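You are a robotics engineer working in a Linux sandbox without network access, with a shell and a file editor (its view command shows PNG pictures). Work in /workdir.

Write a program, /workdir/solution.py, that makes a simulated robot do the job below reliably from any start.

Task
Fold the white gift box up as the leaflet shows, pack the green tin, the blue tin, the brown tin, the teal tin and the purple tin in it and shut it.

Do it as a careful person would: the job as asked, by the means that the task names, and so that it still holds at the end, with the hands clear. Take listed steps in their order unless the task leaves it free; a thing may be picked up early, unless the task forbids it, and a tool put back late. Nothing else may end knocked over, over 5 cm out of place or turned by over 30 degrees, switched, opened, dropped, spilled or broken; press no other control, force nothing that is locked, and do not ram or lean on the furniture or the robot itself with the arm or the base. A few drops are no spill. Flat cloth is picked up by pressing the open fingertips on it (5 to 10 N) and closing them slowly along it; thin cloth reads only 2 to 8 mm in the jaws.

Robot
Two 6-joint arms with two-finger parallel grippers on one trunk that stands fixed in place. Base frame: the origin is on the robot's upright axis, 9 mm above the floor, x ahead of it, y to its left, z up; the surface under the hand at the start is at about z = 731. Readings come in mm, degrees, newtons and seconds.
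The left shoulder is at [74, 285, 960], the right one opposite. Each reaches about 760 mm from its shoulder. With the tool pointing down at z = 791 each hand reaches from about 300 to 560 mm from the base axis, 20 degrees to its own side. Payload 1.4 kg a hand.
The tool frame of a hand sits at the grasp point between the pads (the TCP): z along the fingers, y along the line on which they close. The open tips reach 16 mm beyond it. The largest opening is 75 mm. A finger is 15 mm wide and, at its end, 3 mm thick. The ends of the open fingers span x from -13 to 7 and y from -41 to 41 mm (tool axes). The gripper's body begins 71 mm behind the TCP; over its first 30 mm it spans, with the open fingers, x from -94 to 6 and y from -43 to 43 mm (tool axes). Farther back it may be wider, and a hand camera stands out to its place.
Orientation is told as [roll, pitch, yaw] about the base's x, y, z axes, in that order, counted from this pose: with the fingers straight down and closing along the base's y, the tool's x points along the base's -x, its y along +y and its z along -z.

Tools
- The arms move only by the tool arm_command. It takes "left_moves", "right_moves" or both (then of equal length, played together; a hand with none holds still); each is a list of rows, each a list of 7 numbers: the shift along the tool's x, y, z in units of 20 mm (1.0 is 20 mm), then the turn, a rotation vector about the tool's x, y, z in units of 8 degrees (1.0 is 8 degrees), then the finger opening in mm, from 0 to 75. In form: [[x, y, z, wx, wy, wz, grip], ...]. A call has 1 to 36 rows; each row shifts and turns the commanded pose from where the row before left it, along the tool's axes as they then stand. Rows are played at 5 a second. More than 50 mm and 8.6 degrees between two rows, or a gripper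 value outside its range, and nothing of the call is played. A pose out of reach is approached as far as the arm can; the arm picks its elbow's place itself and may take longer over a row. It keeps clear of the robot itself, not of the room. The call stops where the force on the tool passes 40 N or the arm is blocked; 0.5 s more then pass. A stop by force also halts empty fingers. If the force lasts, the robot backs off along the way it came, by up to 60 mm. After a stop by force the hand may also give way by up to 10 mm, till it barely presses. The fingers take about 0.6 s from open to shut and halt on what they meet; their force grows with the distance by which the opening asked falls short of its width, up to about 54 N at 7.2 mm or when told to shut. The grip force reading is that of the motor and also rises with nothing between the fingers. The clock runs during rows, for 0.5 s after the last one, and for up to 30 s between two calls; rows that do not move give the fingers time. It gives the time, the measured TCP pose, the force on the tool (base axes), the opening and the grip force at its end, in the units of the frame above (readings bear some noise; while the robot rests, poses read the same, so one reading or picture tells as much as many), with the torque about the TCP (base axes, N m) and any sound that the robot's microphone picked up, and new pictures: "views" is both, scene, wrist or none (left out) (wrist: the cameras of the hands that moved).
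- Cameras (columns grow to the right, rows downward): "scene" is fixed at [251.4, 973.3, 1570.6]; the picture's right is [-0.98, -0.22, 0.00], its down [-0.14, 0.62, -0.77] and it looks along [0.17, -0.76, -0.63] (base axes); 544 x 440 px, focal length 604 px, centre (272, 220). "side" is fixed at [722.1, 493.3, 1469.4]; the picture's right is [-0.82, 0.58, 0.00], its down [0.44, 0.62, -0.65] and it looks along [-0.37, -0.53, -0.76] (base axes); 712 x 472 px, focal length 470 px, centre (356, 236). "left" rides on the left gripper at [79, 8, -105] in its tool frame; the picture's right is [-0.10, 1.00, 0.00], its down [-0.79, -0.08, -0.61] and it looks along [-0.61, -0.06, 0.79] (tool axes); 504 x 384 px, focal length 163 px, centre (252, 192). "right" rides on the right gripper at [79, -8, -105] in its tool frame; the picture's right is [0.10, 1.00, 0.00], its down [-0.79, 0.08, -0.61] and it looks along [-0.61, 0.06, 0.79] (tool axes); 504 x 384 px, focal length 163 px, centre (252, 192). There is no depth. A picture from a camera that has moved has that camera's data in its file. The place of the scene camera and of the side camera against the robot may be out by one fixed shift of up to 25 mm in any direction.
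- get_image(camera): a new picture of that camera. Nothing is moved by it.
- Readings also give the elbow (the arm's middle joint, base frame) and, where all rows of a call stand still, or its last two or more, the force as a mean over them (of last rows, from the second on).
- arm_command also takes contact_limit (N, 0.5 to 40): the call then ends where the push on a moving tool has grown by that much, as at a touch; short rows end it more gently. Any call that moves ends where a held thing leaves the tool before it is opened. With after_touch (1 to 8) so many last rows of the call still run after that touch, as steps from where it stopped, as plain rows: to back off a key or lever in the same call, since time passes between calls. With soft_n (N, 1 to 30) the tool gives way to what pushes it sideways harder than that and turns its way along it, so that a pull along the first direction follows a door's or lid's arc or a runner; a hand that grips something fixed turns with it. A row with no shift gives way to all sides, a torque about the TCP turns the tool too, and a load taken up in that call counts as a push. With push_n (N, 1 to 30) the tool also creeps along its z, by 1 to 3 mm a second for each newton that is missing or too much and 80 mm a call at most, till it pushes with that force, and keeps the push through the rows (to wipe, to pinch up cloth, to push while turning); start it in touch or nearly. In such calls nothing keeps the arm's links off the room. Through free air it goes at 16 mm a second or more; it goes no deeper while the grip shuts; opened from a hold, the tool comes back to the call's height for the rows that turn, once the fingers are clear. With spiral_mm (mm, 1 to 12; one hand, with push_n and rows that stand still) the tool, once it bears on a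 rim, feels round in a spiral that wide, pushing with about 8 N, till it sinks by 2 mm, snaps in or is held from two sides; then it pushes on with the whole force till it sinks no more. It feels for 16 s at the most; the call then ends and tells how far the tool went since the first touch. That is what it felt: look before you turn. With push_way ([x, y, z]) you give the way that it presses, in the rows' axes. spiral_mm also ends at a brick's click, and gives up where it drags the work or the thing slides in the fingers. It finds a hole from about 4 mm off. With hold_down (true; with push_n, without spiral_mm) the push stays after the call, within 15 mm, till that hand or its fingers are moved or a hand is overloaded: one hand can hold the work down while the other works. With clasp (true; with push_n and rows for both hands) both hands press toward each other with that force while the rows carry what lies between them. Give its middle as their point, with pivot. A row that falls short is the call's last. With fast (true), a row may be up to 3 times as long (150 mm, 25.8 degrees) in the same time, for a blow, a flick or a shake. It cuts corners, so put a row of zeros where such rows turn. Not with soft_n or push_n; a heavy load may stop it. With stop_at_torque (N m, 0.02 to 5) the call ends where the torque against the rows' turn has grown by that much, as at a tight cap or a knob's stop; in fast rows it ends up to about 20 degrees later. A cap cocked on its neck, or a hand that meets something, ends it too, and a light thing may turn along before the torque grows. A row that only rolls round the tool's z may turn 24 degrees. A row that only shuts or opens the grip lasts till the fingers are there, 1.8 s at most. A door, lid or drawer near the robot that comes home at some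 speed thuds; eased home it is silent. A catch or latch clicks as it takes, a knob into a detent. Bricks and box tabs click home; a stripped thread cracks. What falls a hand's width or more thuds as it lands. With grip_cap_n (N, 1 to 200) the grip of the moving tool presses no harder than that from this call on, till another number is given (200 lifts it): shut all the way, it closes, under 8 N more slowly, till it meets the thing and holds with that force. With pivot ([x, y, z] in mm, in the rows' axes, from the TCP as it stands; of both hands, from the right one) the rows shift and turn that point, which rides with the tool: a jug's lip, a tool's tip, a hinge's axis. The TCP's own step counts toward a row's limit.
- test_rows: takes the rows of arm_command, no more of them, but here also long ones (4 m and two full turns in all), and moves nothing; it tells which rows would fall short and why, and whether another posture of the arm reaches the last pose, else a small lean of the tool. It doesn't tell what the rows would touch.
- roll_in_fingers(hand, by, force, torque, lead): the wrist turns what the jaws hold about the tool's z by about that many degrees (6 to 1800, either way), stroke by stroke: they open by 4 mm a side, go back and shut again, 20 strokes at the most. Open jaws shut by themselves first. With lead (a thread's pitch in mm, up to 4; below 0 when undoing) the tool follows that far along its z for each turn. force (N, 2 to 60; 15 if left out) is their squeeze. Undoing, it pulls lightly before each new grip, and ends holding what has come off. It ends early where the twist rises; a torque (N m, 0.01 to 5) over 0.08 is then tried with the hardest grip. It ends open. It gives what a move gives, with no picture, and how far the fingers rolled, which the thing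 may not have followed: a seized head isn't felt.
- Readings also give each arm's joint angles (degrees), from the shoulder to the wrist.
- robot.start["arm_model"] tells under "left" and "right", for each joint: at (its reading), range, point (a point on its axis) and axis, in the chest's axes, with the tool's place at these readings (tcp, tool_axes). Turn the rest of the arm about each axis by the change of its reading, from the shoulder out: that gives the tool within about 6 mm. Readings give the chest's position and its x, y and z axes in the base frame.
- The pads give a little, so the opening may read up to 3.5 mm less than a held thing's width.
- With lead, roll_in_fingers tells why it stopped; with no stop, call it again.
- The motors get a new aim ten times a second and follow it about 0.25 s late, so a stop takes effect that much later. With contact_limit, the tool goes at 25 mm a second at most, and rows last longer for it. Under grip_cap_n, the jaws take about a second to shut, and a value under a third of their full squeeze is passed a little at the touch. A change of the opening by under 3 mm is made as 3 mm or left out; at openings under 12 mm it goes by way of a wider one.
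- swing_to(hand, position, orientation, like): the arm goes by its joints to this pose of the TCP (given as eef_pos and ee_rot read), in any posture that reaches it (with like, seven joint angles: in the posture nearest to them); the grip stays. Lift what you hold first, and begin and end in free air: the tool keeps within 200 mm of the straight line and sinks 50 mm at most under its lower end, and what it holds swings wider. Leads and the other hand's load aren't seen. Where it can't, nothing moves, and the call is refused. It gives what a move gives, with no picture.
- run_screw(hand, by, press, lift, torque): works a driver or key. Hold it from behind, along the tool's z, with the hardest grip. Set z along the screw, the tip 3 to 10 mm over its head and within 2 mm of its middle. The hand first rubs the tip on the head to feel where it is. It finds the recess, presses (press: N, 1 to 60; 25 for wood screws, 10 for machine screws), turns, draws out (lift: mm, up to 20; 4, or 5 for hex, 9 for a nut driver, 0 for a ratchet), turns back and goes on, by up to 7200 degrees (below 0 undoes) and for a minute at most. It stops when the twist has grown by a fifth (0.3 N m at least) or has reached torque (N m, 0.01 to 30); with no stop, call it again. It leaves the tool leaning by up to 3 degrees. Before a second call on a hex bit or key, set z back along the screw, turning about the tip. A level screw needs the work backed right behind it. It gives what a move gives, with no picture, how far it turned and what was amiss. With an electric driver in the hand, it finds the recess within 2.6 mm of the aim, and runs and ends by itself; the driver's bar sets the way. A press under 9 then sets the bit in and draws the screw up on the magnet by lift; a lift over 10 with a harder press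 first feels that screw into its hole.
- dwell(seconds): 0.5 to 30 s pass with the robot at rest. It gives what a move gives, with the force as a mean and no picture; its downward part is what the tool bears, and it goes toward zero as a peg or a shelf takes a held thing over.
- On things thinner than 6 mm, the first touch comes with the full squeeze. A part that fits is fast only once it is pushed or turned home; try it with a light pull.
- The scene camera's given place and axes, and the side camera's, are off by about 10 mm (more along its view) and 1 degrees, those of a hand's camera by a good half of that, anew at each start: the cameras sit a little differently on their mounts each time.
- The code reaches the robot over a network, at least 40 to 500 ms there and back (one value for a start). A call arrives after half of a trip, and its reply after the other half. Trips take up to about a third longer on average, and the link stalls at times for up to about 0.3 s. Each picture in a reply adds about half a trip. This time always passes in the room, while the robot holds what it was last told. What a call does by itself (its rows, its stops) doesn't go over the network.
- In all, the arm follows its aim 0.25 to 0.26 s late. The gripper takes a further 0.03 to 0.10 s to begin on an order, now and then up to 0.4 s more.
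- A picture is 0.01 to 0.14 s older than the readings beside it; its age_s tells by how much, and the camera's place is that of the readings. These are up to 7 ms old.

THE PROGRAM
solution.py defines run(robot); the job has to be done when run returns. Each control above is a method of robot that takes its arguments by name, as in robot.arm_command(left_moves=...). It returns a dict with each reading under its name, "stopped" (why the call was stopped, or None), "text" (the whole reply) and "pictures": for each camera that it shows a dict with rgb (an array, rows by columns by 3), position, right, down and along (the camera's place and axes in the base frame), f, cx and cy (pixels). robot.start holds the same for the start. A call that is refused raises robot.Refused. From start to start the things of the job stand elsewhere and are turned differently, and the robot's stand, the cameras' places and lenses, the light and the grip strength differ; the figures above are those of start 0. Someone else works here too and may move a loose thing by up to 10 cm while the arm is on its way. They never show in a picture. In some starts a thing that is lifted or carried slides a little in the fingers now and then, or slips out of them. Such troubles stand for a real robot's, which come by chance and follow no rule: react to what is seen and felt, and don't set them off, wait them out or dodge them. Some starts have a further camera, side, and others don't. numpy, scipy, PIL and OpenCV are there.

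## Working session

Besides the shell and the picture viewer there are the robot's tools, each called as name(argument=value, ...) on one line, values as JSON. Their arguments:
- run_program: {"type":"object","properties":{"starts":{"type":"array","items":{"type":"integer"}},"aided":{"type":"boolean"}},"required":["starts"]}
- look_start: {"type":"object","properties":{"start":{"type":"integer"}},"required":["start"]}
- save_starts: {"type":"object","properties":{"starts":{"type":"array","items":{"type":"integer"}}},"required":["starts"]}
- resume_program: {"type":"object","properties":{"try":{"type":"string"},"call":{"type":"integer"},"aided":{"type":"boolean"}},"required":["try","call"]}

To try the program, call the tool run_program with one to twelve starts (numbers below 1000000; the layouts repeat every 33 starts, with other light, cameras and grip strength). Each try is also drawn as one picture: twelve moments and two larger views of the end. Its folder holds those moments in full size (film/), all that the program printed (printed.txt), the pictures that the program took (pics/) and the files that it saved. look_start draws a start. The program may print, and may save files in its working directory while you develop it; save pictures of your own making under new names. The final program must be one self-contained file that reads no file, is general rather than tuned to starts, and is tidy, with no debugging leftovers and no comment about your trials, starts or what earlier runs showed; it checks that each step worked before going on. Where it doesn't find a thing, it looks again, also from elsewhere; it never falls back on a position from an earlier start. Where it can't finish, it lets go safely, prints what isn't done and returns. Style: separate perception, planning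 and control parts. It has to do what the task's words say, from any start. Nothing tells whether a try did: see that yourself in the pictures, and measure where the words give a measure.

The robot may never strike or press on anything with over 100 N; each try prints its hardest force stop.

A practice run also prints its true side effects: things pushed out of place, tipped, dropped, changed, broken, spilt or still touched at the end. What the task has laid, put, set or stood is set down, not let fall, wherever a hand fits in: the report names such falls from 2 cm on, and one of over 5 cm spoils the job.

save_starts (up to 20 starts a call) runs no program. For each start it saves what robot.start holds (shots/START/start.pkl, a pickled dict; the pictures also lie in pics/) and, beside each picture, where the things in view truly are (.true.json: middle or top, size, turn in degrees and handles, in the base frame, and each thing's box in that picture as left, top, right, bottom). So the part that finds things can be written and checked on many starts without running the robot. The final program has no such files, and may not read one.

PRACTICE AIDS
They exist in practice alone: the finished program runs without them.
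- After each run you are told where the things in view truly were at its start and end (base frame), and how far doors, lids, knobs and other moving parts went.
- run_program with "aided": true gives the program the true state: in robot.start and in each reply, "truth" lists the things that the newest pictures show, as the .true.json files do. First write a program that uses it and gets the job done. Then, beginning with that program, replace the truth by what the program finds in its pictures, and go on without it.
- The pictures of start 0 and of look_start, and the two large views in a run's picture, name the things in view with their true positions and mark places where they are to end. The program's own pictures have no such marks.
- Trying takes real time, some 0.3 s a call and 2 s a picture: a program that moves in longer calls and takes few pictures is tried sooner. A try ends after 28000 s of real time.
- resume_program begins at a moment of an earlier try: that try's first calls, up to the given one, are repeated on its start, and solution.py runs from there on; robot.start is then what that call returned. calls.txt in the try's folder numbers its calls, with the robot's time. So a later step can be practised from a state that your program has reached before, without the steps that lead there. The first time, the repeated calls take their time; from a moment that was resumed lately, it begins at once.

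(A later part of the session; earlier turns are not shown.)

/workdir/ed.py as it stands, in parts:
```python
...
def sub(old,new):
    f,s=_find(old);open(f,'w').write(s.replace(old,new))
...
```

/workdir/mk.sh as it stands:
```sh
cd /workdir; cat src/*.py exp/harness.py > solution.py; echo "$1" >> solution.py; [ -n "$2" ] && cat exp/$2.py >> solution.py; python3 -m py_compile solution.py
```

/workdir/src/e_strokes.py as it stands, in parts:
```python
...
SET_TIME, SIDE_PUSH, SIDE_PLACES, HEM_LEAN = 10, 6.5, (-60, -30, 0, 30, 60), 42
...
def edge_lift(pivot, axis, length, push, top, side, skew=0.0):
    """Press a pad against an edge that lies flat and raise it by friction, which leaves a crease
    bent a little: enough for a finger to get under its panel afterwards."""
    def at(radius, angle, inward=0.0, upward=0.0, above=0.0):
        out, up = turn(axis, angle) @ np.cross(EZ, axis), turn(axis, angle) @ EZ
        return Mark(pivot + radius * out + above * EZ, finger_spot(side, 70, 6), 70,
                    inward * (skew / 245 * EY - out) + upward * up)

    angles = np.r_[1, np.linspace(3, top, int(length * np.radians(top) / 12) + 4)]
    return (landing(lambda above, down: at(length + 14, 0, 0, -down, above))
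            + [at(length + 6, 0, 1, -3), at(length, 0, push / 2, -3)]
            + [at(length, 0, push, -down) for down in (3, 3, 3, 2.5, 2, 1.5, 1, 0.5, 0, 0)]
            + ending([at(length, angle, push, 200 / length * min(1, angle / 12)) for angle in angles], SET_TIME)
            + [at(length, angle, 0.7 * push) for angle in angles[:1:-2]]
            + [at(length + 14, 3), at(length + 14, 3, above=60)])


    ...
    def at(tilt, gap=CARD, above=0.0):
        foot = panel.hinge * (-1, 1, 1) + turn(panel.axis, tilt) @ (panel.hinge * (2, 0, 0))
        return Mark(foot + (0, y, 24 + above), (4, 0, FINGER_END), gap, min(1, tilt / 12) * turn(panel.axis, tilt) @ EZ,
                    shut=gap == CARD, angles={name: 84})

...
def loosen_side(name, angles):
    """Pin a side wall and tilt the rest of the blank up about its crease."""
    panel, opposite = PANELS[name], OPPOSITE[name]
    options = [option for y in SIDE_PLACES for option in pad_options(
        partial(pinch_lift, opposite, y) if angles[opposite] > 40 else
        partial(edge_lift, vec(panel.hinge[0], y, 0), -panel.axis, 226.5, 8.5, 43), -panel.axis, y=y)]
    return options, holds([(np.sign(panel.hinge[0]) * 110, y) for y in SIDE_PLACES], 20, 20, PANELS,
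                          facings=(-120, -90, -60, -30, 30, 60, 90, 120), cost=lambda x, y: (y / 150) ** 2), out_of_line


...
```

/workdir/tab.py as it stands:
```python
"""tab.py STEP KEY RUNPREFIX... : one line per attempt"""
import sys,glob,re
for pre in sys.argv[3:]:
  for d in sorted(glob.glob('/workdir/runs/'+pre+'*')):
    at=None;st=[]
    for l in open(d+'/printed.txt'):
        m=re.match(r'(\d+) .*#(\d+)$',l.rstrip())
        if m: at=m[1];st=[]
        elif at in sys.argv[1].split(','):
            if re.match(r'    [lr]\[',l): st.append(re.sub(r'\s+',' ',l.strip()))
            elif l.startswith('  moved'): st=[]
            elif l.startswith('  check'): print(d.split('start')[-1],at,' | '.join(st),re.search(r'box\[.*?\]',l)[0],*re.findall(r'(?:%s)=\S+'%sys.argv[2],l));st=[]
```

```bash
cd /workdir && cat src/d_seec.py src/f_ctl.py
```

```text
POOR_FIT, GOOD_FIT = 0.38, 0.6


class Scene:
    """What is known of the box, the tins and the bench, kept up to date from pictures."""

    def __init__(self, estimator):
        self.estimator, self.bench, self.surveyed = estimator, None, []
        self.loose, self.packed, self.setbacks = {}, {}, []

    def tins(self, without=()):
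        """Where the tins' feet are, in base axes."""
        packed = {colour: apply(self.estimator.box(), spot) for colour, spot in self.packed.items()}
        return [place for colour, place in {**self.loose, **packed}.items() if colour not in without]

    def find_blank(self, views):
        """Search the whole bench for the flat blank; says whether it was there."""
        estimator = self.estimator
        estimator.reset(estimator.blocks["place"], (400, 100, 740, 0), (1, 1, 10, 1))
        score, slide = max((estimator.search(view, 290, 180) for view in views), key=lambda found: found[0])
        estimator.expect_shift(30, 6, estimator.box() @ slide)
        return score > 0.14

    def survey(self, views):
        """Take in pictures of the flat blank, and draw up the bench and the tins from all so far."""
        estimator = self.estimator
        for view in sorted(views, key=lambda view: -estimator.search(view, 72, 12)[0]):
            if view.name in HANDS:
                estimator.see_fingers(view)
            score, slide = estimator.search(view, 72, 12)
            if score > 0.06 and estimator.see_box(view, slide) > 0.6:
                self.surveyed.append(view)
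        self.loose = find_tins(estimator, self.surveyed, TIN_HUES, self._everywhere())
        self.bench = Bench(estimator, self.surveyed, self.loose.values())

    def follow_box(self, view, without=()):
        """Take in a picture of the box, which may have been moved; gives the share of edges that fit."""
        estimator = self.estimator
        estimator.clutter = tin_spheres(self.tins())
        estimator.expect_shift(1.5, 0.7)
        here, (there, slide) = estimator.search(view, 0, 0, without)[0], estimator.search(view, 120, 45, without)
        if there > max(0.25, here + 0.12):
            estimator.expect_shift(25, 6, estimator.box() @ slide)
        return estimator.see_box(view, without=without)

    def find_box(self, views, without=()):
        """Take in several pictures of the box; says whether it was there.
        A place far from the last one, found in one picture, has to be borne out by the others."""
        estimator, last = self.estimator, self.estimator.box()
        for view in views:
            view.fit = self.follow_box(view, without)
        for view in views:
            view.fit = view.fit if view.fit > GOOD_FIT else self.follow_box(view, without)
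        if np.nansum([view.fit - 0.5 for view in views]) > 0:
            return True
        state, covariance = estimator.state, estimator.covariance
        for leading in views:
            estimator.state, estimator.covariance = state.copy(), covariance.copy()
            estimator.expect_shift(25, 6, estimator.box() @ estimator.search(leading, 264, 99, without)[1])
            for view in sorted(views, key=lambda view: view is not leading):
                view.fit = estimator.see_box(view, without=without)
            middle = estimator.box()[:3, 3]
            if sum(view.fit > GOOD_FIT for view in views) >= 2 and self.bench.room(middle) > 60 and self.bench.inset(middle) > 0:
                return True
        estimator.state, estimator.covariance = state, covariance
        estimator.expect_shift(0, 0, last)
        return False

    def read_angles(self, views, scans):
        """Take from each list of trials the one that the pictures bear out best."""
        fitting = [view for view in views if view.fit > GOOD_FIT]
        for trials in scans:
            scores = sum(self.estimator.rate_angles(view, trials) for view in fitting or views)
            for name, angle in trials[scores.argmax()].items():
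                self.estimator.expect_angle(name, angle, 3)
        for view in views:
            self.follow_box(view)

    def follow_tins(self, views):
        """Look for the loose tins that aren't where they were, and for those that are missing."""
        for colour in TIN_HUES:
            if colour in self.loose:
                if all(find_tin(self.estimator, view, colour, self.loose[colour], 16)[1] < 0.6 for view in views):
                    self.sight_tin(views, colour, self.loose[colour] + square_grid(5, 135))
            elif colour not in self.packed:
                self.sight_tin(views, colour, self._everywhere())

    def sight_tin(self, views, colour, feet):
        """Look for a tin at the places of a square grid and note where it is; says whether it was seen."""
        vacant = self.bench.inset(feet) > 15
        for other in self.tins([colour]):
            vacant &= np.linalg.norm(feet - other, axis=1) > 1.4 * TIN_RADIUS
        found = find_tins(self.estimator, views, [colour], feet, vacant)
        if found:
            self.note_tin(colour, found[colour])
        return bool(found)

    def note_tin(self, colour, place):
        """A tin counts as packed on one of the floor's spots, as loose elsewhere, and as missing with no place."""
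        self.loose.pop(colour, None)
        self.packed.pop(colour, None)
        if place is not None:
            inside = apply(inverse(self.estimator.box()), place)
            if np.linalg.norm(TIN_SPOTS - inside, axis=1).min() < 11:
                self.packed[colour] = inside
            else:
                self.loose[colour] = place

    def _everywhere(self):
        return apply(self.estimator.box(), (60, -100, 0)) + square_grid(5, 460)


def tin_spheres(feet):
    return np.array([(*(foot + TIN_HEIGHT / 2 * EZ), TIN_RADIUS + 4) for foot in feet]).reshape(-1, 4)

# ---------------------------------------------------------------------------
# Control
# ---------------------------------------------------------------------------

class Rig:
    """Turns aims into rows, making up for the arms' errors, friction and softness."""

    def __init__(self, robot):
        self.robot, self.reply, self.stop, self.clicks = robot, robot.start, None, 0
        self.arms = {name: ArmModel(name, robot.start) for name in HANDS}
        self.estimator = Estimator(self.arms)
        self.commanded = {name: tool_reading(self.reply, name) for name in HANDS}
        self.lag = {name: np.zeros(6) for name in HANDS}
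        self.trim = {name: np.zeros(6) for name in HANDS}
        self.aim = {name: Aim(self.tool(name), self.gap(name)) for name in HANDS}
        self.wanted = {name: self.joints(name) for name in HANDS}

    def load(self, name):
        """Torques (N m) that bear on the joints, from how far they trail their commands."""
        read, commanded = self.arms[name].solve(np.array([tool_reading(self.reply, name), self.commanded[name]]))[0]
        return ArmModel.STIFFNESS * (read - commanded)

    def joints(self, name):
        return self.arms[name].solve(tool_reading(self.reply, name))[0] + ArmModel.FLEX * self.load(name)

    def tool(self, name):
        return self.estimator.tool(name, self.joints(name))

    def gap(self, name):
        return self.reply[name + "_finger_gap"]

    def force(self, name):
        """The force on the fingertips that best explains the load on the joints."""
        arm, weights = self.arms[name], 1 / (ArmModel.FRICTION * ArmModel.STIFFNESS)
        rates = arm.levers(self.joints(name))[0]
        return np.linalg.lstsq(rates * weights[:, None], self.load(name) * weights, rcond=None)[0]

    def view(self, camera):
        pictures = self.reply.get("pictures") or {}
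        if camera not in pictures:
            pictures = self._listen(self.robot.get_image(camera=camera))["pictures"]
        return View(camera, pictures[camera], {name: self.joints(name) for name in HANDS},
                    {name: self.gap(name) for name in HANDS})

    def _command_for(self, name, aim):
        arm, joints = self.arms[name], self.estimator.readings_for(name, aim.tool)
        travel = joints - self.wanted[name]
        self.wanted[name] = joints
        self.lag[name] = np.clip(self.lag[name] + travel / 0.3, -1, 1)
        self.trim[name] *= np.exp(-np.abs(travel).max() / 10)
        return arm.chain(joints + arm.FRICTION * self.lag[name] + self.trim[name]
                         + arm.give(joints, aim.force, aim.torque))[0]

    def _send(self, orders):
        """Play orders, each a commanded pose and an opening for each moving hand. Gives those that a stop left over."""
        moves, poses, before = {}, dict(self.commanded), {name: self.joints(name) for name in orders[0]}
        for order in orders:
            for name, (there, gap) in order.items():
                here, poses[name] = poses[name], there
                row = [*apply(inverse(here), there[:3, 3]) / 20, *rotation_between(here, there) / 8, gap]
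                moves.setdefault(name + "_moves", []).append([float(value) for value in row])
        verdict = self._listen(self.robot.test_rows(**moves))["text"]
        if "would fall short" in verdict:
            raise self._broken_off(verdict)
        self.commanded = poses
        self._take(self.robot.arm_command(**moves))
        for name, joints in before.items():
            self.estimator.arm_moved(name, np.abs(self.joints(name) - joints).max())
        if not self.stop:
            return []
        idle = {name: (poses[name], self.aim[name].opening()) for name in HANDS}
        row = re.search(r"row (\d+)", self.stop)
        return [{**idle, **order} for order in orders[min(int(row[1]) if row else 36, len(orders)) - 1:]]

    def _listen(self, reply):
        self.clicks += reply["text"].count("click")
        return reply

    def _take(self, reply):
        """After any stop, the next rows of both hands count from where they are."""
        self.reply, self.stop = self._listen(reply), reply["stopped"] or "".join(re.findall(".*out of reach.*", reply["text"]))
        if self.stop:
            self.commanded = {name: tool_reading(reply, name) for name in HANDS}

    def _broken_off(self, reason):
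        """Take the hands' present state as their aims."""
        self.aim = {name: Aim(self.tool(name), self.gap(name), self.force(name), shut=self.gap(name) < CARD)
                    for name in HANDS}
        self.trim = {name: np.zeros(6) for name in HANDS}
        return Trouble(reason)

    @staticmethod
    def _eased(poses, order, millimetres):
        """Orders that lead from these poses to an order in small enough steps."""
        count = max(steps_between(poses[name], goal, millimetres, 8.4) for name, (goal, _) in order.items())
        return [{name: (blend(poses[name], goal, k / count), gap) for name, (goal, gap) in order.items()}
                for k in range(1, count + 1)]

    def play(self, paths, holding=False):
        """Lead each hand through its aims. Card that slides between the fingers is reported
        as a lost load, which only counts when `holding`."""
        orders, poses = [], dict(self.commanded)
        for leg in range(max(map(len, paths.values()))):
            ends = {name: path[min(leg, len(path) - 1)] for name, path in paths.items()}
            count = max(max(steps_between(self.aim[name].tool, end.tool, end.stride, 7.5),
                            int(np.ceil(abs(end.gap - self.aim[name].gap) / end.stride))) for name, end in ends.items())
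            for k in range(1, count + 1):
                aims = {name: self.aim[name].toward(end, k / count) for name, end in ends.items()}
                order = {name: (self._command_for(name, aim), aim.opening()) for name, aim in aims.items()}
                orders += self._eased(poses, order, 48)
                poses.update({name: goal for name, (goal, _) in order.items()})
            self.aim.update(ends)
        stops = 0
        while orders:
            rest, orders = self._send(orders[:36]), orders[36:]
            if rest:
                stops += 1
                if holding or stops > 6 or "held thing" not in self.stop:
                    raise self._broken_off(self.stop)
                orders = self._eased(self.commanded, rest[0], 20) + [{**rest[0], **order} for order in rest[1:] + orders]

    def wait(self, seconds):
        self._take(self.robot.dwell(seconds=seconds))
        if self.stop:
            raise self._broken_off(self.stop)

    def miss(self, name):
        return apply(self.aim[name].tool, (0, 0, FINGER_END)) - apply(self.tool(name), (0, 0, FINGER_END))

    def settle(self, name, tolerance=1.5, tries=3):
        """Take out what friction has left between a free hand and its aim."""
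        for _ in range(tries):
            if np.linalg.norm(self.miss(name)) < tolerance:
                return
            self.trim[name] += 0.7 * np.clip(self.wanted[name] - self.joints(name), -2, 2)
            self.play({name: [self.aim[name]]})
```

```bash
cd /workdir && cat runs/104*/printed.txt | cut -c1-170 | head -120
```

```text
0 loosening side+ #22
    l[110 30](-60,34,0) #25  -1.0
       34 [-78.    0.4  70.9] [-147.4    0.7   63.6] F[0 1 -2]
       36 [-79.2   1.1  44.3] [-148.6    1.3   37.2] F[0 1 -2]
       38 [-80.8   0.6  19. ] [-150.3    0.8   12.2] F[0 1 -1]
       40 [-80.    0.5   9.5] [-149.4    0.7    2.8] F[1 1 -3]
       42 [-79.2   0.1  10.3] [-148.6    0.5    3.4] F[1 1 -9]
       44 [-81.2  -0.4   5.1] [-151.3    0.1    0.9] F[2 1 -5]
       46 [-64.8   1.3   8.7] [-135.     1.3    0.8] F[6 0 -2]
       48 [-65.2   1.7   8.4] [-135.4    1.8    0.7] F[8 1 -2]
       50 [-64.7   1.9   8.1] [-135.2    1.9    0.9] F[9 1 -3]
       52 [-65.    2.2   7.7] [-135.2    2.2    0.8] F[9 1 -2]
       54 [-65.1   2.    7.9] [-135.3    1.9    1. ] F[9 1 -1]
       56 [-65.   2.   8.] [-135.2    2.     1.1] F[9 1 -1]
       58 [-65.    2.3  15.7] [-135.2    2.3    8.5] F[8 -0 2] back=1 side+=2
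       60 [-63.4   2.   34.9] [-133.6    1.9   27.7] F[8 0 2] side-=1 back=2 front=1 side+=7
       62 [-60.4   1.8  54. ] [-130.7    1.7   47.3] F[8 0 0] side-=2 back=3 side+=11
       64 [-56.4   1.3  70. ] [-126.6    1.4   62.9] F[8 -0 1] side-=3 back=4 side+=15
       66 [-51.3   1.   85.6] [-121.5    1.1   78.7] F[7 -0 2] back=6 side+=19
       68 [-43.6   0.9 104.2] [-113.8    1.    97.3] F[7 0 -0] back=7 front=2 side+=24
       70 [-36.7   0.6 115.6] [-107.1    0.9  110. ] F[7 0 -1] back=8 side+=28
       72 [-27.4   0.8 131. ] [-97.8   0.9 125.8] F[7 0 -2] side-=4 back=10 side+=32
       74 [-18.9  -0.1 141.5] [-89.4   0.2 137.3] F[7 0 -2] side-=6 back=10 side+=35
       76 [-16.8  -0.  143.2] [-87.4   0.3 140.4] F[7 0 -2] side-=8
       79 [ 11.9   2.4 149.2] [-56.4   1.9 134.9] F[1 -0 -1] side-=0 back=0 wing+=1 front=0 side+=2
       81 [ -0.1   0.1 127.7] [-67.8  -0.4 110.6] F[0 0 -1]
       83 [ -8.5   1.6 102.2] [-75.6   1.   83. ] F[0 0 -0]
       85 [-11.7   3.1  74.8] [-78.3   2.6  54. ] F[1 1 -2]
       87 [-42.4   1.   40.5] [-110.5    1.1   25.3] F[-0 0 -0]
       89 [-77.7  -2.6  52.4] [-147.    -2.7   44.4] F[-0 0 1]
       91 [-79.2  -2.5  81.4] [-148.5   -2.5   73.5] F[-0 -0 1]
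    r[-149 0](90,30,-6) #32  2.4
 2596, in run
    try: _run(robot)
         ~~~~^^^^^^^
  File "solution.py", line 2483, in run
    job.run()
    ~~~~~~~^^
  File "solution.py", line 2178, in run
    self.fold(step)
    ~~~~~~~~~^^^^^^
  File "solution.py", line 2561, in fold
    if at>=s.at: s.save(at);print(f'{at} {step.label} #{s.spy.n}');s.deep=1;super().fold(step);s.deep=0
                                                                            ~~~~~~~~~~~~^^^^^^
  File "solution.py", line 2383, in fold
    self.check(step)
    ~~~~~~~~~~^^^^^^
  File "solution.py", line 2567, in check
    r=super().check(step,*a);s.report('check',step.leaves)
  File "solution.py", line 2243, in check
    self.scene.read_angles(self.look(step.scans[0][0]), step.scans)
                           ~~~~~~~~~^^^^^^^^^^^^^^^^^^
  File "solution.py", line 2207, in look
    views = self.views()
TypeError: 'list' object is not callable

END 84s cpu 3s calls 99 views 2 every row is in reach
                                                                                                                                                                          
```

```bash
cd /workdir && python3 tab.py 0 'side+' 103 099 | cut -c1-200; python3 tab.py 13 'lid' 103 | cut -c1-200; cat src/e_plan.py | sed -n 1,130p
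```

```text
102 0 l[110 0](-120,20,0) #105 -0.4 | r[-149 -60](90,30,-6) #112 2.6 box[397 89 745 5]
102 0 r[110 -60](60,42,0) #138 -1.2 | l[-149 -60](-90,42,6) #145 3.5 box[397 90 746 5]
105 0 l[110 60](90,-0,0) #131 1.5 | r[-149 30](90,42,-6) #138 1.8 box[434 73 740 -0]
108 0 r[110 -30](60,42,0) #23 -0.1 | l[-149 0](90,-0,-6) #30 1.7 box[446 174 742 -11]
110 0  box[356 17 743 17]
110 0  box[362 17 743 16]
110 0  box[362 17 743 15]
110 0 l[110 -30](-90,20,0) #278 -0.5 | r[-149 -60](90,42,-6) #285 0.4 box[364 23 744 15]
115 0 l[110 30](-60,34,0) #25 -1.1 | r[-149 0](90,30,-6) #32 2.1 box[504 -6 738 19]
115 0 l[110 0](-60,34,0) #56 0.7 | r[-149 -30](-90,-0,6) #63 2.9 box[506 -4 738 20]
115 0 l[110 60](-60,34,0) #87 0.3 | r[-149 60](90,42,-6) #94 -0.1 box[506 -3 738 19]
117 0 l[110 30](90,-0,0) #23 1.7 | r[-149 0](90,42,-6) #32 1.4 box[396 255 736 5]
118 0 l[110 30](-60,34,0) #27 0.7 | r[-149 0](-90,-0,6) #34 0.1 box[513 -50 738 21]
120 0 r[110 -30](60,34,0) #23 1.1 | l[-149 0](-90,42,6) #30 0.2 box[490 -21 738 -10]
124 0 r[110 -30](60,42,0) #23 0.9 | l[-149 0](-90,30,6) #30 0.1 box[501 19 726 -2]
124 0 l[110 30](-60,42,0) #60 0.9 | r[-149 0](90,30,-6) #67 1.6 box[501 18 726 -2]
124 0 r[110 30](30,42,0) #99 -0.2 | l[-149 60](-90,42,6) #106 -1.8 box[503 19 725 -1]
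124 0 r[110 -60](60,42,0) #136 -0.6 | l[-149 -60](-90,42,6) #145 -0.3 box[508 17 725 0]
126 0 l[110 30](90,-0,0) #23 3.0 | r[-149 0](90,42,-6) #30 2.9 box[391 184 733 9]
127 0 l[110 30](-60,34,0) #23 1.3 | r[-149 -30](90,42,-6) #30 1.7 box[492 118 733 -6]
127 0 r[110 -60](60,42,0) #56 1.1 | l[-149 -30](-90,30,6) #63 0.7 box[491 118 734 -6]
130 0 l[110 0](-120,34,0) #127 -2.7 | r[-149 -30](90,30,-6) #134 0.8 box[380 98 738 10]
130 0 l[110 60](90,-0,0) #162 0.0 | r[-149 60](90,42,-6) #169 1.4 box[381 97 738 11]
67 0 r[110 0](60,20,0) #23 0.4 | l[-149 30](90,-0,-6) #30 -0.9 box[354 102 733 -25]
68 0 r[110 0](-60,-0,0) #85 0.5 | l[-149 30](-90,30,6) #92 1.8 box[373 -38 740 -1]
68 0 l[110 30](-90,34,0) #118 -1.8 | r[-149 -30](90,15,-6) #125 1.3 box[371 -36 741 -1]
69 0 l[110 0](-60,34,0) #25 2.6 | r[-149 -60](90,42,-6) #32 -3.7 -1.0 box[475 218 731 -7]
69 0 l[110 0](-60,34,0) #64 2.2 | r[-149 -60](90,42,-6) #71 -3.4 -0.6 box[473 218 730 -7]
69 0 l[110 0](-90,34,0) #185 1.3 | r[-149 -30](90,30,-6) #192 1.9 box[435 9 732 8]
72 0 l[110 30](60,-0,0) #130 0.3 | r[-149 0](90,30,-6) #137 -2.6 box[413 56 727 7]
72 0 r[110 0](60,34,0) #163 0.8 | l[-149 30](-90,42,6) #170 -3.6 -1.3 box[412 56 726 7]
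72 0 l[110 0](-90,34,0) #202 0.3 | r[-149 -60](90,15,-6) #209 2.7 box[413 57 727 7]
72 0 l[110 60](60,-0,0) #239 -0.3 | r[-149 60](90,42,-6) #246 -2.0 box[412 56 726 7]
72 0 l[110 0](-60,20,0) #276 0.4 | r[-149 -60](90,42,-6) #283 1.6 box[413 56 726 7]
72 0 r[110 -30](60,42,0) #315 0.0 | l[-149 30](-90,15,6) #322 -1.3 box[412 56 726 7]
72 0 r[110 -60](60,34,0) #350 -0.1 | l[-149 -30](-90,42,6) #357 -1.6 box[412 56 726 7]
73 0  box[376 173 745 17]
73 0  box[376 173 745 17]
73 0 l[110 30](90,-0,0) #175 1.0 | r[-149 0](90,42,-6) #182 -2.7 box[373 174 745 15]
74 0 r[110 0](60,34,0) #23 1.1 | l[-149 30](-90,42,6) #30 -1.1 box[526 -69 739 -18]
75 0 r[110 -60](60,34,0) #23 -0.1 | l[-149 -30](-90,30,6) #30 0.2 box[444 172 736 -11]
77 0  box[278 198 739 47]
77 0  box[277 198 739 47]
77 0  box[277 198 739 47]
77 0  box[277 198 739 47]
77 0  box[277 198 739 47]
77 0  box[277 198 739 47]
77 0  box[277 198 739 47]
80 0 l[110 0](-60,20,0) #41 -0.5 | r[-149 -60](90,42,-6) #48 1.1 box[367 60 741 8]
81 0 l[110 0](-30,34,0) #23 -0.3 | r[-149 -60](90,42,-6) #30 1.5 box[457 191 737 3]
81 0 l[110 60](-30,34,0) #60 0.3 | r[-149 0](90,42,-6) #67 -0.5 box[459 189 736 5]
83 0 l[110 30](-60,20,0) #23 0.6 | r[-149 0](90,42,-6) #30 2.3 box[406 10 741 2]
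86 0 l[110 0](-60,20,0) #43 -1.1 | r[-149 -60](-81,0,6) #50 2.7 box[366 20 742 11]
102 13 r[-45 10](90,20,-12) #745 0.3 | l[0 372](-0,15,-6) #752 -0.0 box[409 168 746 8] lid=10/10
105 13 r[0 10](-30,-0,12) #614 -0.6 | l[0 372](-0,15,-6) #621 -1.0 box[442 76 742 -1] lid=10/8
108 13 r[0 35](90,20,-12) #555 -0.2 | l[0 372](-0,-0,-6) #562 0.9 box[369 150 745 7] lid=10/7
110 13 r[0 35](-60,-0,0) #865 0.4 | l[0 372](-0,15,-6) #872 -0.5 box[373 -26 744 6] lid=9/9
115 13 r[0 35](-30,-0,12) #639 0.4 | l[0 372](-0,15,-6) #646 -1.5 box[413 62 740 9] lid=-0/-2
115 13 r[0 35](-30,-0,12) #676 0.0 | l[0 372](-0,-0,-6) #683 -0.2 box[413 62 740 9] lid=0/-1
115 13 r[0 35](-30,-0,12) #713 1.1 | l[0 372](-0,42,-6) #720 -5.3 -1.6 box[413 62 739 9] lid=-0/-1
115 13 r[0 35](-30,-0,12) #752 0.5 | l[0 372](-0,30,-6) #759 -4.2 -1.1 box[414 63 738 9] lid=-0/-0
115 13 r[0 35](-30,-0,12) #791 0.3 | l[0 372](-0,-0,-6) #798 0.2 box[414 63 738 9] lid=-0/-0
115 13 r[0 10](-30,-0,12) #849 1.0 | l[0 372](-0,42,-6) #856 1.2 box[404 102 738 5] lid=11/7
117 13 r[0 35](-60,-0,12) #571 0.2 | l[0 372](-0,-0,-6) #578 0.6 box[395 122 738 13] lid=3/3
117 13 r[0 35](-60,-0,12) #608 0.3 | l[0 372](-0,15,-6) #615 -0.3 box[394 122 738 13] lid=11/10
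118 13 r[0 10](-30,-0,12) #520 0.2 | l[0 372](-0,15,-6) #527 -0.7 box[421 81 738 -1] lid=11/9
120 13 r[0 35](-30,-0,25) #533 0.7 | l[0 372](-0,15,-6) #540 0.1 box[424 143 739 2] lid=10/10
124 13 r[0 10](-30,-0,12) #617 0.8 | l[0 372](-0,15,-6) #624 0.5 box[402 101 727 7] lid=4/-0
124 13 r[0 10](-30,-0,12) #654 0.7 | l[0 372](-0,-0,-6) #661 1.4 box[402 101 727 7] lid=11/2
126 13 r[0 35](-30,-0,12) #625 -0.3 | l[0 372](-0,-0,-6) #632 0.8 box[374 110 734 7] lid=10/7
127 13 r[0 35](-60,-0,12) #662 0.6 | l[0 372](-0,15,-6) #669 -0.2 box[424 68 735 6] lid=9/7
130 13 r[0 10](-60,-0,12) #555 -0.7 | l[0 372](-0,15,-6) #562 0.4 box[432 116 737 9] lid=10/7


# ---------------------------------------------------------------------------
# Planning
# ---------------------------------------------------------------------------

class Trouble(Exception):
    """A step can't be carried out."""


class OutOfReach(Trouble):
    """There is no room or reach for a step as things stand."""


class Aim:
    """Where a tool truly is to be, its opening, and the force (N) and torque (N m) that its fingertips exert."""

    def __init__(self, tool, gap, force=(0, 0, 0), torque=(0, 0, 0), shut=False, stride=30):
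        self.tool, self.gap, self.force, self.torque = tool, gap, vec(*force), vec(*torque)
        self.shut, self.stride = shut, stride

    def opening(self):
        return 0.0 if self.shut else np.clip(self.gap, 0, OPEN)

    def toward(self, other, share):
        return Aim(blend(self.tool, other.tool, share), self.gap + share * (other.gap - self.gap),
                   self.force + share * (other.force - self.force), self.torque + share * (other.torque - self.torque),
                   other.shut, other.stride)

    def placed(self, frame):
        return Aim(frame @ self.tool, self.gap, frame[:3, :3] @ self.force, frame[:3, :3] @ self.torque,
                   self.shut, self.stride)


class Mark:
    """One moment of a stroke, in box axes: a spot of the hand lies on a point, the hand is swung
    from the attitude that the planner picks for the stroke, and some creases have new angles.
    `carry` is how far the box has been moved by then, `stride` the longest step on the way there, and `support`
    the share of its force that a helping hand keeps. `then` is what follows: so many seconds of rest, a correction
    ("settle", "feel"), a check ("gripped", "arrived", "borne") or the helper's leaving ("alone")."""

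    SHUT_TIPS = np.array([(x, side * y, z) for side in (1, -1)
                          for x, y, z in ((5.7, 2, FINGER_END), (-8, 2, FINGER_END), (6.5, 4.5, 0), (-20, 4.5, 0))])

    def __init__(self, point, spot, gap, force=(0, 0, 0), **more):
        self.point, self.spot, self.gap, self.force = vec(*point), vec(*spot), gap, vec(*force)
        self.swing, self.carry, self.torque, self.angles = np.eye(3), np.eye(4), np.zeros(3), {}
        self.shut, self.against, self.stride, self.then, self.support = False, None, 30, None, 1.0
        vars(self).update(more)

    def but(self, **changes):
        return Mark(**{**vars(self), **changes})

    def tools(self, attitudes):
        tools = np.zeros(attitudes.shape[:-2] + (4, 4))
        tools[..., :3, :3] = self.swing @ attitudes
        tools[..., :3, 3] = self.point - tools[..., :3, :3] @ self.spot
        tools[..., 3, 3] = 1
        if self.against is not None:
            bulge = (self.against @ tools[..., :3, :3] @ (self.SHUT_TIPS - self.spot).T).max(-1)
            tools[..., :3, 3] -= bulge[..., None] * self.against
        return self.carry @ tools

    def aim(self, attitude):
        return Aim(self.tools(attitude), self.gap, self.force, self.torque, self.shut, self.stride)


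def ending(marks, then):
    return marks[:-1] + [marks[-1].but(then=then)]


class Option:
    """One way to make a stroke: its marks, the attitudes to choose from (with what each costs),
    and the panels that the fingers may come close to. It begins at least at the height `hover`,
    and its key marks are the ones checked for room."""

    def __init__(self, marks, attitudes, touching=tuple(PANELS), cost=0.0, hover=75, **details):
        self.hover = marks[0].but(point=np.maximum(marks[0].point, (-1e4, -1e4, hover)), stride=30, then=None)
        self.marks, self.touching, self.details = marks, touching, {"away": None, "bends": {}, **details}
        self.attitudes, self.costs = attitudes[0], attitudes[1] + cost
        marks = [self.hover] + marks
        traits = np.array([np.r_[apply(mark.carry, mark.point) - mark.spot, 4 * mark.force, mark.gap / 2,
                                 130 * (mark.carry[:3, :3] @ mark.swing).ravel()] for mark in marks])
        self.keys = [marks[index] for index in corners_of(traits, 14)]


def corners_of(line, tolerance):
    """Indices of the points that a polyline needs to keep its shape."""
    if len(line) < 3:
        return list(range(len(line)))
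    chord, offsets = line[-1] - line[0], line - line[0]
    strays = np.linalg.norm(offsets - np.clip(offsets @ chord / (chord @ chord + 1e-9), 0, 1)[:, None] * chord, axis=1)
    split = strays.argmax() if strays.max() > tolerance else len(line) // 2
    if strays.max() <= tolerance and np.linalg.norm(chord[:3]) < 80:
        return [0, len(line) - 1]
    return corners_of(line[:split + 1], tolerance)[:-1] + [split + k for k in corners_of(line[split:], tolerance)]


def attitudes(facings, pitches, rolls=(0,), cost=lambda facing, pitch, roll: (pitch / 80) ** 2 + (roll / 60) ** 2):
    grid = [(facing, pitch, roll) for facing in facings for pitch in pitches for roll in rolls]
    turns = Rotation.from_euler("ZXY", [(facing, roll, -pitch) for facing, pitch, roll in grid], degrees=True)
    return turns.as_matrix() @ np.diag([-1.0, 1, -1]), np.array([cost(*angles) for angles in grid])


def block_distance(points, low, high):
    return np.linalg.norm(np.maximum(0, np.maximum(low - points, points - high)), axis=-1)


def sphere_gaps(centres, radii, others):
    """Least gap between each set of spheres and the other spheres (x, y, z, radius)."""
    if not len(others):
        return np.full(centres.shape[:-2], 1e3)
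    squares = (centres ** 2).sum(-1)[..., None] - 2 * centres @ others[:, :3].T + (others[:, :3] ** 2).sum(1)
    return (np.sqrt(np.maximum(squares, 0)) - radii[:, None] - others[:, 3]).min((-1, -2))


class Planner:
    """Picks hand attitudes and ways that stay in reach and clear of the robot, the room and the box."""

    TRUNK = [CHEST, (vec(-80, -25, 0), vec(-15, 25, 1500)),
             (vec(0, 245, 850), vec(120, 355, 1005)), (vec(0, -355, 850), vec(120, -245, 1005))]
    ARMS_APART, MOST_GIVE = 12, 21
    TRAVEL_ROOM = {"reach": 8, "box": 26, "bench": 26, "trunk": 6, "tins": 22, "things": 16, "other arm": 10}

    def __init__(self, scene, without=(), box=None, angles=None):
        self.estimator, self.arms, self.bench, self.setbacks = scene.estimator, scene.estimator.arms, scene.bench, scene.setbacks
        self.tins = tin_spheres(scene.tins(without))
        self.box = self.estimator.box() if box is None else box
        self.angles = self.estimator.angles() if angles is None else angles
```

```bash
cd /workdir && cat ed.py && python3 - <<'E'
exec(open('/workdir/ed.py').read())
sub("for angle in angles], SET_TIME)\n            + [at(length, angle, 0.7 * push)","for angle in angles], 2 * SET_TIME)\n            + [at(length, angle, 0.7 * push)")
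sub("226.5, 8.5, 43)","226.5, 8.5, 33)")
E
./mk.sh "RESUME=[('103_start115',0),('103_start124',0),('103_start127',0)];CHECKS=1;FINE=4;FS='loos'"; grep -h "^0 " runs/103_start1{15,24,27}/printed.txt
```

```text
import glob,re
def _find(old):
    fs=[f for f in glob.glob('/workdir/src/*.py') if old in open(f).read()]
    assert len(fs)==1 and open(fs[0]).read().count(old)==1,(old,fs)
    return fs[0],open(fs[0]).read()
def sub(old,new):
    f,s=_find(old);open(f,'w').write(s.replace(old,new))
def redef(head,new):
    """replace the def/class that begins with head (incl. indentation) by new"""
    f,s=_find('\n'+head);a=s.index('\n'+head)+1;ind=len(head)-len(head.lstrip())
    m=re.compile(r'\n\n+ {0,%d}\S'%ind).search(s,a);b=m.start() if m else len(s.rstrip('\n'))
    open(f,'w').write(s[:a]+new.strip('\n')+s[b:] if new else s[:a].rstrip('\n')+s[b:])
0 loosening side+ #22
0 loosening side+ #20
0 loosening side+ #20
```

resume_program(try="103_start115", call=22, aided=true)

```text
start 115: the program ran to its end; ended at 165 s after 51 calls; force stops 0; side effects: none; picture: runs/105_start115/film.png
truly, at the start (base frame, mm): white gift box middle [502.0, -14.0, 743.0], turned 19.0 degrees; tin middle [344.0, -284.0, 754.0], turned 140.0 degrees; white gift box inside top [502.0, -13.0, 744.0], turned 19.0 degrees; tin middle [357.0, -185.0, 754.0], turned 140.0 degrees; tin middle [595.0, -255.0, 754.0], turned -98.0 degrees; tin middle [758.0, -302.0, 754.0], turned -60.0 degrees; tin middle [759.0, -172.0, 754.0], turned -73.0 degrees; white gift box left back ear middle [358.0, 61.0, 743.0], turned to 0.0 degrees (shut 90.0, open 0.0); white gift box left side middle [395.0, -50.0, 743.0], turned to 0.0 degrees (shut 90.0, open 0.0);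 white gift box left front ear middle [433.0, -164.0, 743.0], turned to -0.0 degrees (shut 90.0, open 0.0); white gift box left lid wing middle [330.0, 175.0, 743.0], turned to 0.0 degrees (shut 90.0, open 0.0); white gift box back wall middle [465.0, 98.0, 743.0], turned to -0.0 degrees (shut 90.0, open 0.0); driftwood stick middle [367.0, -452.0, 750.0], turned -99.0 degrees; white gift box lid middle [429.0, 205.0, 743.0], turned to 0.0 degrees (shut 90.0, open 0.0); white gift box wall top middle [548.0, -150.0, 743.0], turned to 0.0 degrees (shut 90.0, open 0.0); white gift box inner wall middle [556.0, -173.0, 743.0], turned to 0.0 degrees (shut 90.0, open 0.0)
truly, at the end (base frame, mm): white gift box middle [506.0, -15.0, 743.0], turned 18.0 degrees; tin middle [344.0, -284.0, 754.0], turned 140.0 degrees; white gift box inside top [506.0, -13.0, 744.0], turned 18.0 degrees; tin middle [357.0, -185.0, 754.0], turned 140.0 degrees; tin middle [595.0, -255.0, 754.0], turned -98.0 degrees; tin middle [758.0, -302.0, 754.0], turned -60.0 degrees; tin middle [759.0, -172.0, 754.0], turned -73.0 degrees; driftwood stick middle [367.0, -452.0, 750.0], turned -99.0 degrees; driftwood stick middle [424.0, -473.0, 750.0], turned -98.0 degrees; drag knob middle [449.0, 540.0, 751.0], turned -96.0 degrees; driftwood stick middle [487.0, -455.0, 750.0], turned -94.0 degrees; white gift box lid flap middle [401.0, 309.0, 743.0], turned to -0.0 degrees (shut 90.0, open 0.0); driftwood stick middle [543.0, -496.0, 750.0], turned -102.0 degrees; white gift box left front ear middle [436.0, -164.0, 743.0], turned to 0.0 degrees (shut 90.0, open 0.0); new spool middle [549.0, 530.0, 761.0], turned 174.0 degrees; white gift box left lid wing middle [335.0, 176.0, 743.0], turned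 to -0.0 degrees (shut 90.0, open 0.0)
truly, parts that move: white gift box left back ear turns from 90 (shut) to 0 (open) degrees: 0 at the start, 0 to 0 on the way, 0 at the end; white gift box left side turns from 90 (shut) to 0 (open) degrees: 0 at the start, -0.1 to 3.7 on the way, 0.7 at the end; white gift box left front ear turns from 90 (shut) to 0 (open) degrees: -0 at the start, -0 to -0 on the way, 0 at the end; white gift box left lid wing turns from 90 (shut) to 0 (open) degrees: 0 at the start, 0 to 0 on the way, -0 at the end; white gift box back wall turns from 90 (shut) to 0 (open) degrees: -0 at the start, -0 to 8.8 on the way, 0 at the end; white gift box lid turns from 90 (shut) to 0 (open) degrees: 0 at the start, 0 to 0 on the way, 0 at the end; white gift box wall top turns from 90 (shut) to 0 (open) degrees: 0 at the start, 0 to 0 on the way, -0 at the end; white gift box inner wall turns from 90 (shut) to 0 (open) degrees: 0 at the start, 0 to 0 on the way, 0 at the end
                                                                                                                                                                                                                                                                                                                                                                                                                                                                                                                                                                                                                                                                                                                                                                                                                                                                                                                                                                                                                                                                                                                                                                                                                                                                                                                                                                                                                                           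                                                                                                                                                                                                                                                                                                                                                                                                                                                                                                                                                                                                                                                                                                                                                                                                                                                                                                                                                                                                                                                                                                                                                       .
```

resume_program(try="103_start124", call=20, aided=true)

```text
start 124: the program ran to its end; ended at 140 s after 57 calls; force stops 0; side effects: none; picture: runs/106_start124/film.png
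truly, at the start (base frame, mm): white gift box middle [487.0, 22.0, 733.0], turned -2.0 degrees; tin middle [337.0, -190.0, 745.0], turned 140.0 degrees; white gift box inside top [487.0, 23.0, 735.0], turned -2.0 degrees; tin middle [285.0, -89.0, 745.0], turned -124.0 degrees; tin middle [594.0, -215.0, 745.0], turned 119.0 degrees; tin middle [739.0, -100.0, 745.0], turned -51.0 degrees; tin middle [686.0, -282.0, 745.0], turned -92.0 degrees; white gift box left back ear middle [378.0, 142.0, 733.0], turned to 0.0 degrees (shut 90.0, open 0.0); white gift box left side middle [374.0, 25.0, 733.0], turned to 0.0 degrees (shut 90.0, open 0.0); driftwood stick middle [333.0, -360.0, 740.0], turned -101.0 degrees; driftwood stick middle [390.0, -384.0, 740.0], turned -100.0 degrees; white gift box back wall middle [491.0, 140.0, 733.0], turned to -0.0 degrees (shut 90.0, open 0.0); white gift box left front ear middle [371.0, -95.0, 733.0], turned to -0.0 degrees (shut 90.0, open 0.0); driftwood stick middle [453.0, -368.0, 740.0], turned -96.0 degrees; white gift box left lid wing middle [390.0, 259.0, 733.0], turned to 0.0 degrees (shut 90.0, open 0.0); white gift box inner wall middle [482.0, -146.0, 733.0], turned to 0.0 degrees (shut 90.0, open 0.0)
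truly, at the end (base frame, mm): white gift box middle [490.0, 22.0, 733.0], turned -1.0 degrees; tin middle [337.0, -190.0, 745.0], turned 140.0 degrees; white gift box inside top [490.0, 23.0, 735.0], turned -1.0 degrees; tin middle [285.0, -89.0, 745.0], turned -124.0 degrees; tin middle [594.0, -215.0, 745.0], turned 119.0 degrees; tin middle [739.0, -100.0, 745.0], turned -51.0 degrees; tin middle [686.0, -282.0, 745.0], turned -92.0 degrees; driftwood stick middle [333.0, -360.0, 740.0], turned -101.0 degrees; driftwood stick middle [390.0, -384.0, 740.0], turned -100.0 degrees; driftwood stick middle [453.0, -368.0, 740.0], turned -96.0 degrees; driftwood stick middle [507.0, -411.0, 740.0], turned -104.0 degrees; stone tree base middle [428.0, -572.0, 862.0], turned -98.0 degrees; driftwood stick middle [570.0, -400.0, 740.0], turned -97.0 degrees; drag knob middle [454.0, 628.0, 741.0], turned -98.0 degrees; white gift box left front ear middle [375.0, -97.0, 734.0], turned to 0.0 degrees (shut 90.0, open 0.0); white gift box inner wall middle [487.0, -146.0, 734.0], turned to -0.8 degrees (shut 90.0, open 0.0)
truly, parts that move: white gift box left back ear turns from 90 (shut) to 0 (open) degrees: 0 at the start, 0 to 0 on the way, 0 at the end; white gift box left side turns from 90 (shut) to 0 (open) degrees: 0 at the start, -0.1 to 4.7 on the way, 0.8 at the end; white gift box back wall turns from 90 (shut) to 0 (open) degrees: -0 at the start, -0 to 5.4 on the way, -0 at the end; white gift box left front ear turns from 90 (shut) to 0 (open) degrees: -0 at the start, -0 to -0 on the way, 0 at the end; white gift box left lid wing turns from 90 (shut) to 0 (open) degrees: 0 at the start, 0 to 0 on the way, 0 at the end; white gift box inner wall turns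 from 90 (shut) to 0 (open) degrees: 0 at the start, -0.9 to 0 on the way, -0.8 at the end; white gift box lid turns from 90 (shut) to 0 (open) degrees: 0 at the start, 0 to 0 on the way, 0 at the end; white gift box right lid wing turns from 90 (shut) to 0 (open) degrees: 0 at the start, 0 to 0 on the way, 0 at the end
                                                                                                                                                                                                                                                                                                                                                                                                                                                                                                                                                                                                                                                                                                                                                                                                                                                                                                                                                                                                                                                                                                                                                                                                                                                                                                                                                                                                                                                                                                                                                                                                                                                                                                                                                                                                                                                                                                                                                                                                                                                                                                                                                              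                                                                                                                                                                                                                                                                                                                                                                                                                                    .
```

```bash
cd /workdir && cat runs/105*/printed.txt runs/106*/printed.txt | cut -c1-140 | grep -v "^ *\.$"
```

```text
0 loosening side+ #22
    l[110 30](-60,34,0) #25  -0.8
       34 [-147.8   -0.7   37.8] [-78.4  -0.6  44.8] F[1 1 -3]
       36 [-148.4   -0.3   12.4] [-79.   -0.2  19.5] F[1 1 -2]
       38 [-148.3   -1.     3.4] [-78.9  -0.9  10.5] F[1 1 -10]
       40 [-135.9   -0.7    0. ] [-65.6  -0.9   6.8] F[7 1 -3]
       42 [-136.     0.1    0.8] [-65.7   0.2   7.4] F[9 1 -4]
       44 [-136.2    0.2    0.5] [-66.    0.3   7.2] F[9 1 -2]
       46 [-135.7   -0.2   10.6] [-65.5  -0.2  17.7] F[8 1 1] back=1 side+=2
       48 [-131.3   -0.2   44.8] [-61.1   0.   51.7] F[8 0 2] side-=2 back=3 front=1 side+=11
       50 [-121.4   -0.2   79.6] [-51.1   0.1  86.3] F[8 1 0] side-=3 back=6 side+=20
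       52 [-106.9   -0.7  110.2] [-36.6  -0.6 116.5] F[7 1 -1] back=8 side+=28
       54 [-102.9   -0.5  117.3] [-32.6  -0.6 123.4] F[7 1 -1] back=9 side+=30
       57 [-122.8    0.4   73.6] [-52.5   0.2  80.5] F[6 1 -3] back=4 front=2 side+=18
       59 [-133.3   -0.3   19.5] [-63.7  -0.3  28.4] F[3 1 -3] side-=1 back=1 front=1 side+=4
       61 [-148.3   -0.7   71.5] [-78.9  -0.8  79.2] F[-1 -0 2]
    r[-149 0](-90,-0,6) #32  3.2
  check #73 box[509 -2 738 19] err[3 13 -3 1] side+=8/10 side-=-0/1
END 79s cpu 5s calls 73 views 6 every row is in reach
                                                                                                                                            
0 loosening side+ #20
    r[110 -30](60,42,0) #23  0.8
       32 [-150.1    1.1   37.5] [-80.5   1.1  44.5] F[0 -1 -2]
       34 [-151.1    0.7   13.5] [-81.5   0.7  20.3] F[1 -1 -3]
       36 [-150.3   -0.5   10.6] [-80.7  -0.5  18. ] F[0 -0 -1]
       38 [-150.     0.5   10.1] [-80.4   0.6  17.4] F[-0 0 0]
       40 [-149.6    0.3   10.4] [-80.    0.4  17.8] F[-0 0 1]
       42 [-148.6    0.8    0.7] [-79.    1.    7.8] F[0 -1 -8]
       44 [-135.4   -0.4    0.2] [-65.3  -0.2   7.4] F[6 -0 -2]
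       46 [-136.3   -0.9   -0.2] [-65.9  -1.1   6.7] F[9 -1 -2]
       48 [-136.7   -1.    -0.5] [-66.2  -1.3   6.3] F[9 -1 -0]
       50 [-136.4   -0.6   10.4] [-65.9  -0.8  17.4] F[8 0 3] back=1 side+=3
       52 [-132.1   -0.7   45.5] [-61.7  -0.7  52.6] F[8 0 2] side-=2 back=3 front=2 side+=11
       54 [-122.5   -0.4   76.7] [-52.   -0.5  83.1] F[8 0 1] side-=3 back=5 front=2 side+=19
       56 [-106.3   -0.6  110.7] [-36.1  -0.7 117.4] F[7 0 -0] side+=28
       58 [-103.2   -0.1  116.4] [-33.   -0.2 123.1] F[7 0 -0] side-=5 rim=-1 side+=30
       61 [-122.1   -0.2   75. ] [-52.   -0.3  82.2] F[6 -2 -5] side-=3 back=4 front=3 side+=19
       63 [-134.9   -1.4   21. ] [-65.3  -1.   30.2] F[3 -1 -2] side-=1 back=1 front=1 side+=5
       65 [-150.8    1.3   72.7] [-81.2   1.6  80.2] F[-1 1 2] inner=-1
    l[-149 0](-90,30,6) #30  -0.2
  check #77 box[503 19 727 -1] err[13 -3 -5 -0] side+=11/11 side-=1/1
END 75s cpu 4s calls 77 views 6 every row is in reach
                                                                                                                                            
```

```bash
cd /workdir && grep -h "^13 " runs/103_start1{15,24,17}/printed.txt; ./mk.sh "RESUME=[('103_start115',13),('103_start124',13),('103_start117',13)];CHECKS=1;FINE=3;FS='loos'"
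```

```text
13 loosening the lid #636
13 loosening the lid #593
13 loosening the lid #568
```

resume_program(try="103_start115", call=636, aided=true)

```text
start 115: the program ran to its end; ended at 1553 s after 69 calls; force stops 0; side effects: none; picture: runs/107_start115/film.png
truly, at the start (base frame, mm): white gift box middle [502.0, -14.0, 743.0], turned 19.0 degrees; tin middle [344.0, -284.0, 754.0], turned 140.0 degrees; white gift box inside top [502.0, -13.0, 744.0], turned 19.0 degrees; tin middle [357.0, -185.0, 754.0], turned 140.0 degrees; tin middle [595.0, -255.0, 754.0], turned -98.0 degrees; tin middle [758.0, -302.0, 754.0], turned -60.0 degrees; tin middle [759.0, -172.0, 754.0], turned -73.0 degrees; white gift box left back ear middle [358.0, 61.0, 743.0], turned to 0.0 degrees (shut 90.0, open 0.0); white gift box left side middle [395.0, -50.0, 743.0], turned to 0.0 degrees (shut 90.0, open 0.0); white gift box left front ear middle [433.0, -164.0, 743.0], turned to -0.0 degrees (shut 90.0, open 0.0); white gift box left lid wing middle [330.0, 175.0, 743.0], turned to 0.0 degrees (shut 90.0, open 0.0); white gift box back wall middle [465.0, 98.0, 743.0], turned to -0.0 degrees (shut 90.0, open 0.0); driftwood stick middle [367.0, -452.0, 750.0], turned -99.0 degrees; white gift box lid middle [429.0, 205.0, 743.0], turned to 0.0 degrees (shut 90.0, open 0.0); white gift box wall top middle [548.0, -150.0, 743.0], turned to 0.0 degrees (shut 90.0, open 0.0); white gift box inner wall middle [556.0, -173.0, 743.0], turned to 0.0 degrees (shut 90.0, open 0.0)
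truly, at the end (base frame, mm): white gift box middle [416.0, 49.0, 743.0], turned 8.0 degrees; tin middle [344.0, -284.0, 754.0], turned 140.0 degrees; white gift box inside top [416.0, 51.0, 744.0], turned 8.0 degrees; tin middle [357.0, -185.0, 754.0], turned 140.0 degrees; tin middle [595.0, -255.0, 754.0], turned -98.0 degrees; tin middle [758.0, -302.0, 754.0], turned -60.0 degrees; tin middle [759.0, -172.0, 754.0], turned -73.0 degrees; driftwood stick middle [367.0, -452.0, 750.0], turned -99.0 degrees; driftwood stick middle [424.0, -473.0, 750.0], turned -98.0 degrees; driftwood stick middle [487.0, -455.0, 750.0], turned -94.0 degrees; drag knob middle [449.0, 540.0, 751.0], turned -96.0 degrees; white gift box lid flap middle [367.0, 386.0, 743.0], turned to 0.4 degrees (shut 90.0, open 0.0); driftwood stick middle [543.0, -496.0, 750.0], turned -102.0 degrees; driftwood stick middle [605.0, -482.0, 750.0], turned -95.0 degrees; stone tree base middle [470.0, -659.0, 871.0], turned -96.0 degrees; white gift box left lid wing middle [280.0, 266.0, 744.0], turned to 1.3 degrees (shut 90.0, open 0.0)
truly, parts that move: white gift box left back ear turns from 90 (shut) to 0 (open) degrees: 0 at the start, -7.2 to 136.5 on the way, 80.7 at the end; white gift box left side turns from 90 (shut) to 0 (open) degrees: 0 at the start, 0 to 137.8 on the way, 88.6 at the end; white gift box left front ear turns from 90 (shut) to 0 (open) degrees: -0 at the start, -7.3 to 137.2 on the way, 89.5 at the end; white gift box left lid wing turns from 90 (shut) to 0 (open) degrees: 0 at the start, 0 to 4.2 on the way, 1.3 at the end; white gift box back wall turns from 90 (shut) to 0 (open) degrees: -0 at the start, -0 to 16.3 on the way, 1.3 at the end; white gift box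 lid turns from 90 (shut) to 0 (open) degrees: 0 at the start, -1.8 to 0.4 on the way, -1.5 at the end; white gift box wall top turns from 90 (shut) to 0 (open) degrees: 0 at the start, -0.1 to 117.4 on the way, 80.8 at the end; white gift box inner wall turns from 90 (shut) to 0 (open) degrees: 0 at the start, -0.1 to 106.6 on the way, 98.2 at the end
                                                                                                                                                                                                                                                                                                                                                                                                                                                                                                                                                                                                                                                                                                                                                                                                                                                                                                                                                                                                                                                                                                                                                                                                                                                                                                                                                                                                                                                                                                                                                                                                                                                                                                                                                                                                                                                                                                                                                                                                                                                                                                                             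                                                                                                                                                                                                                                                                                                                                                                                                                                                                     .
```

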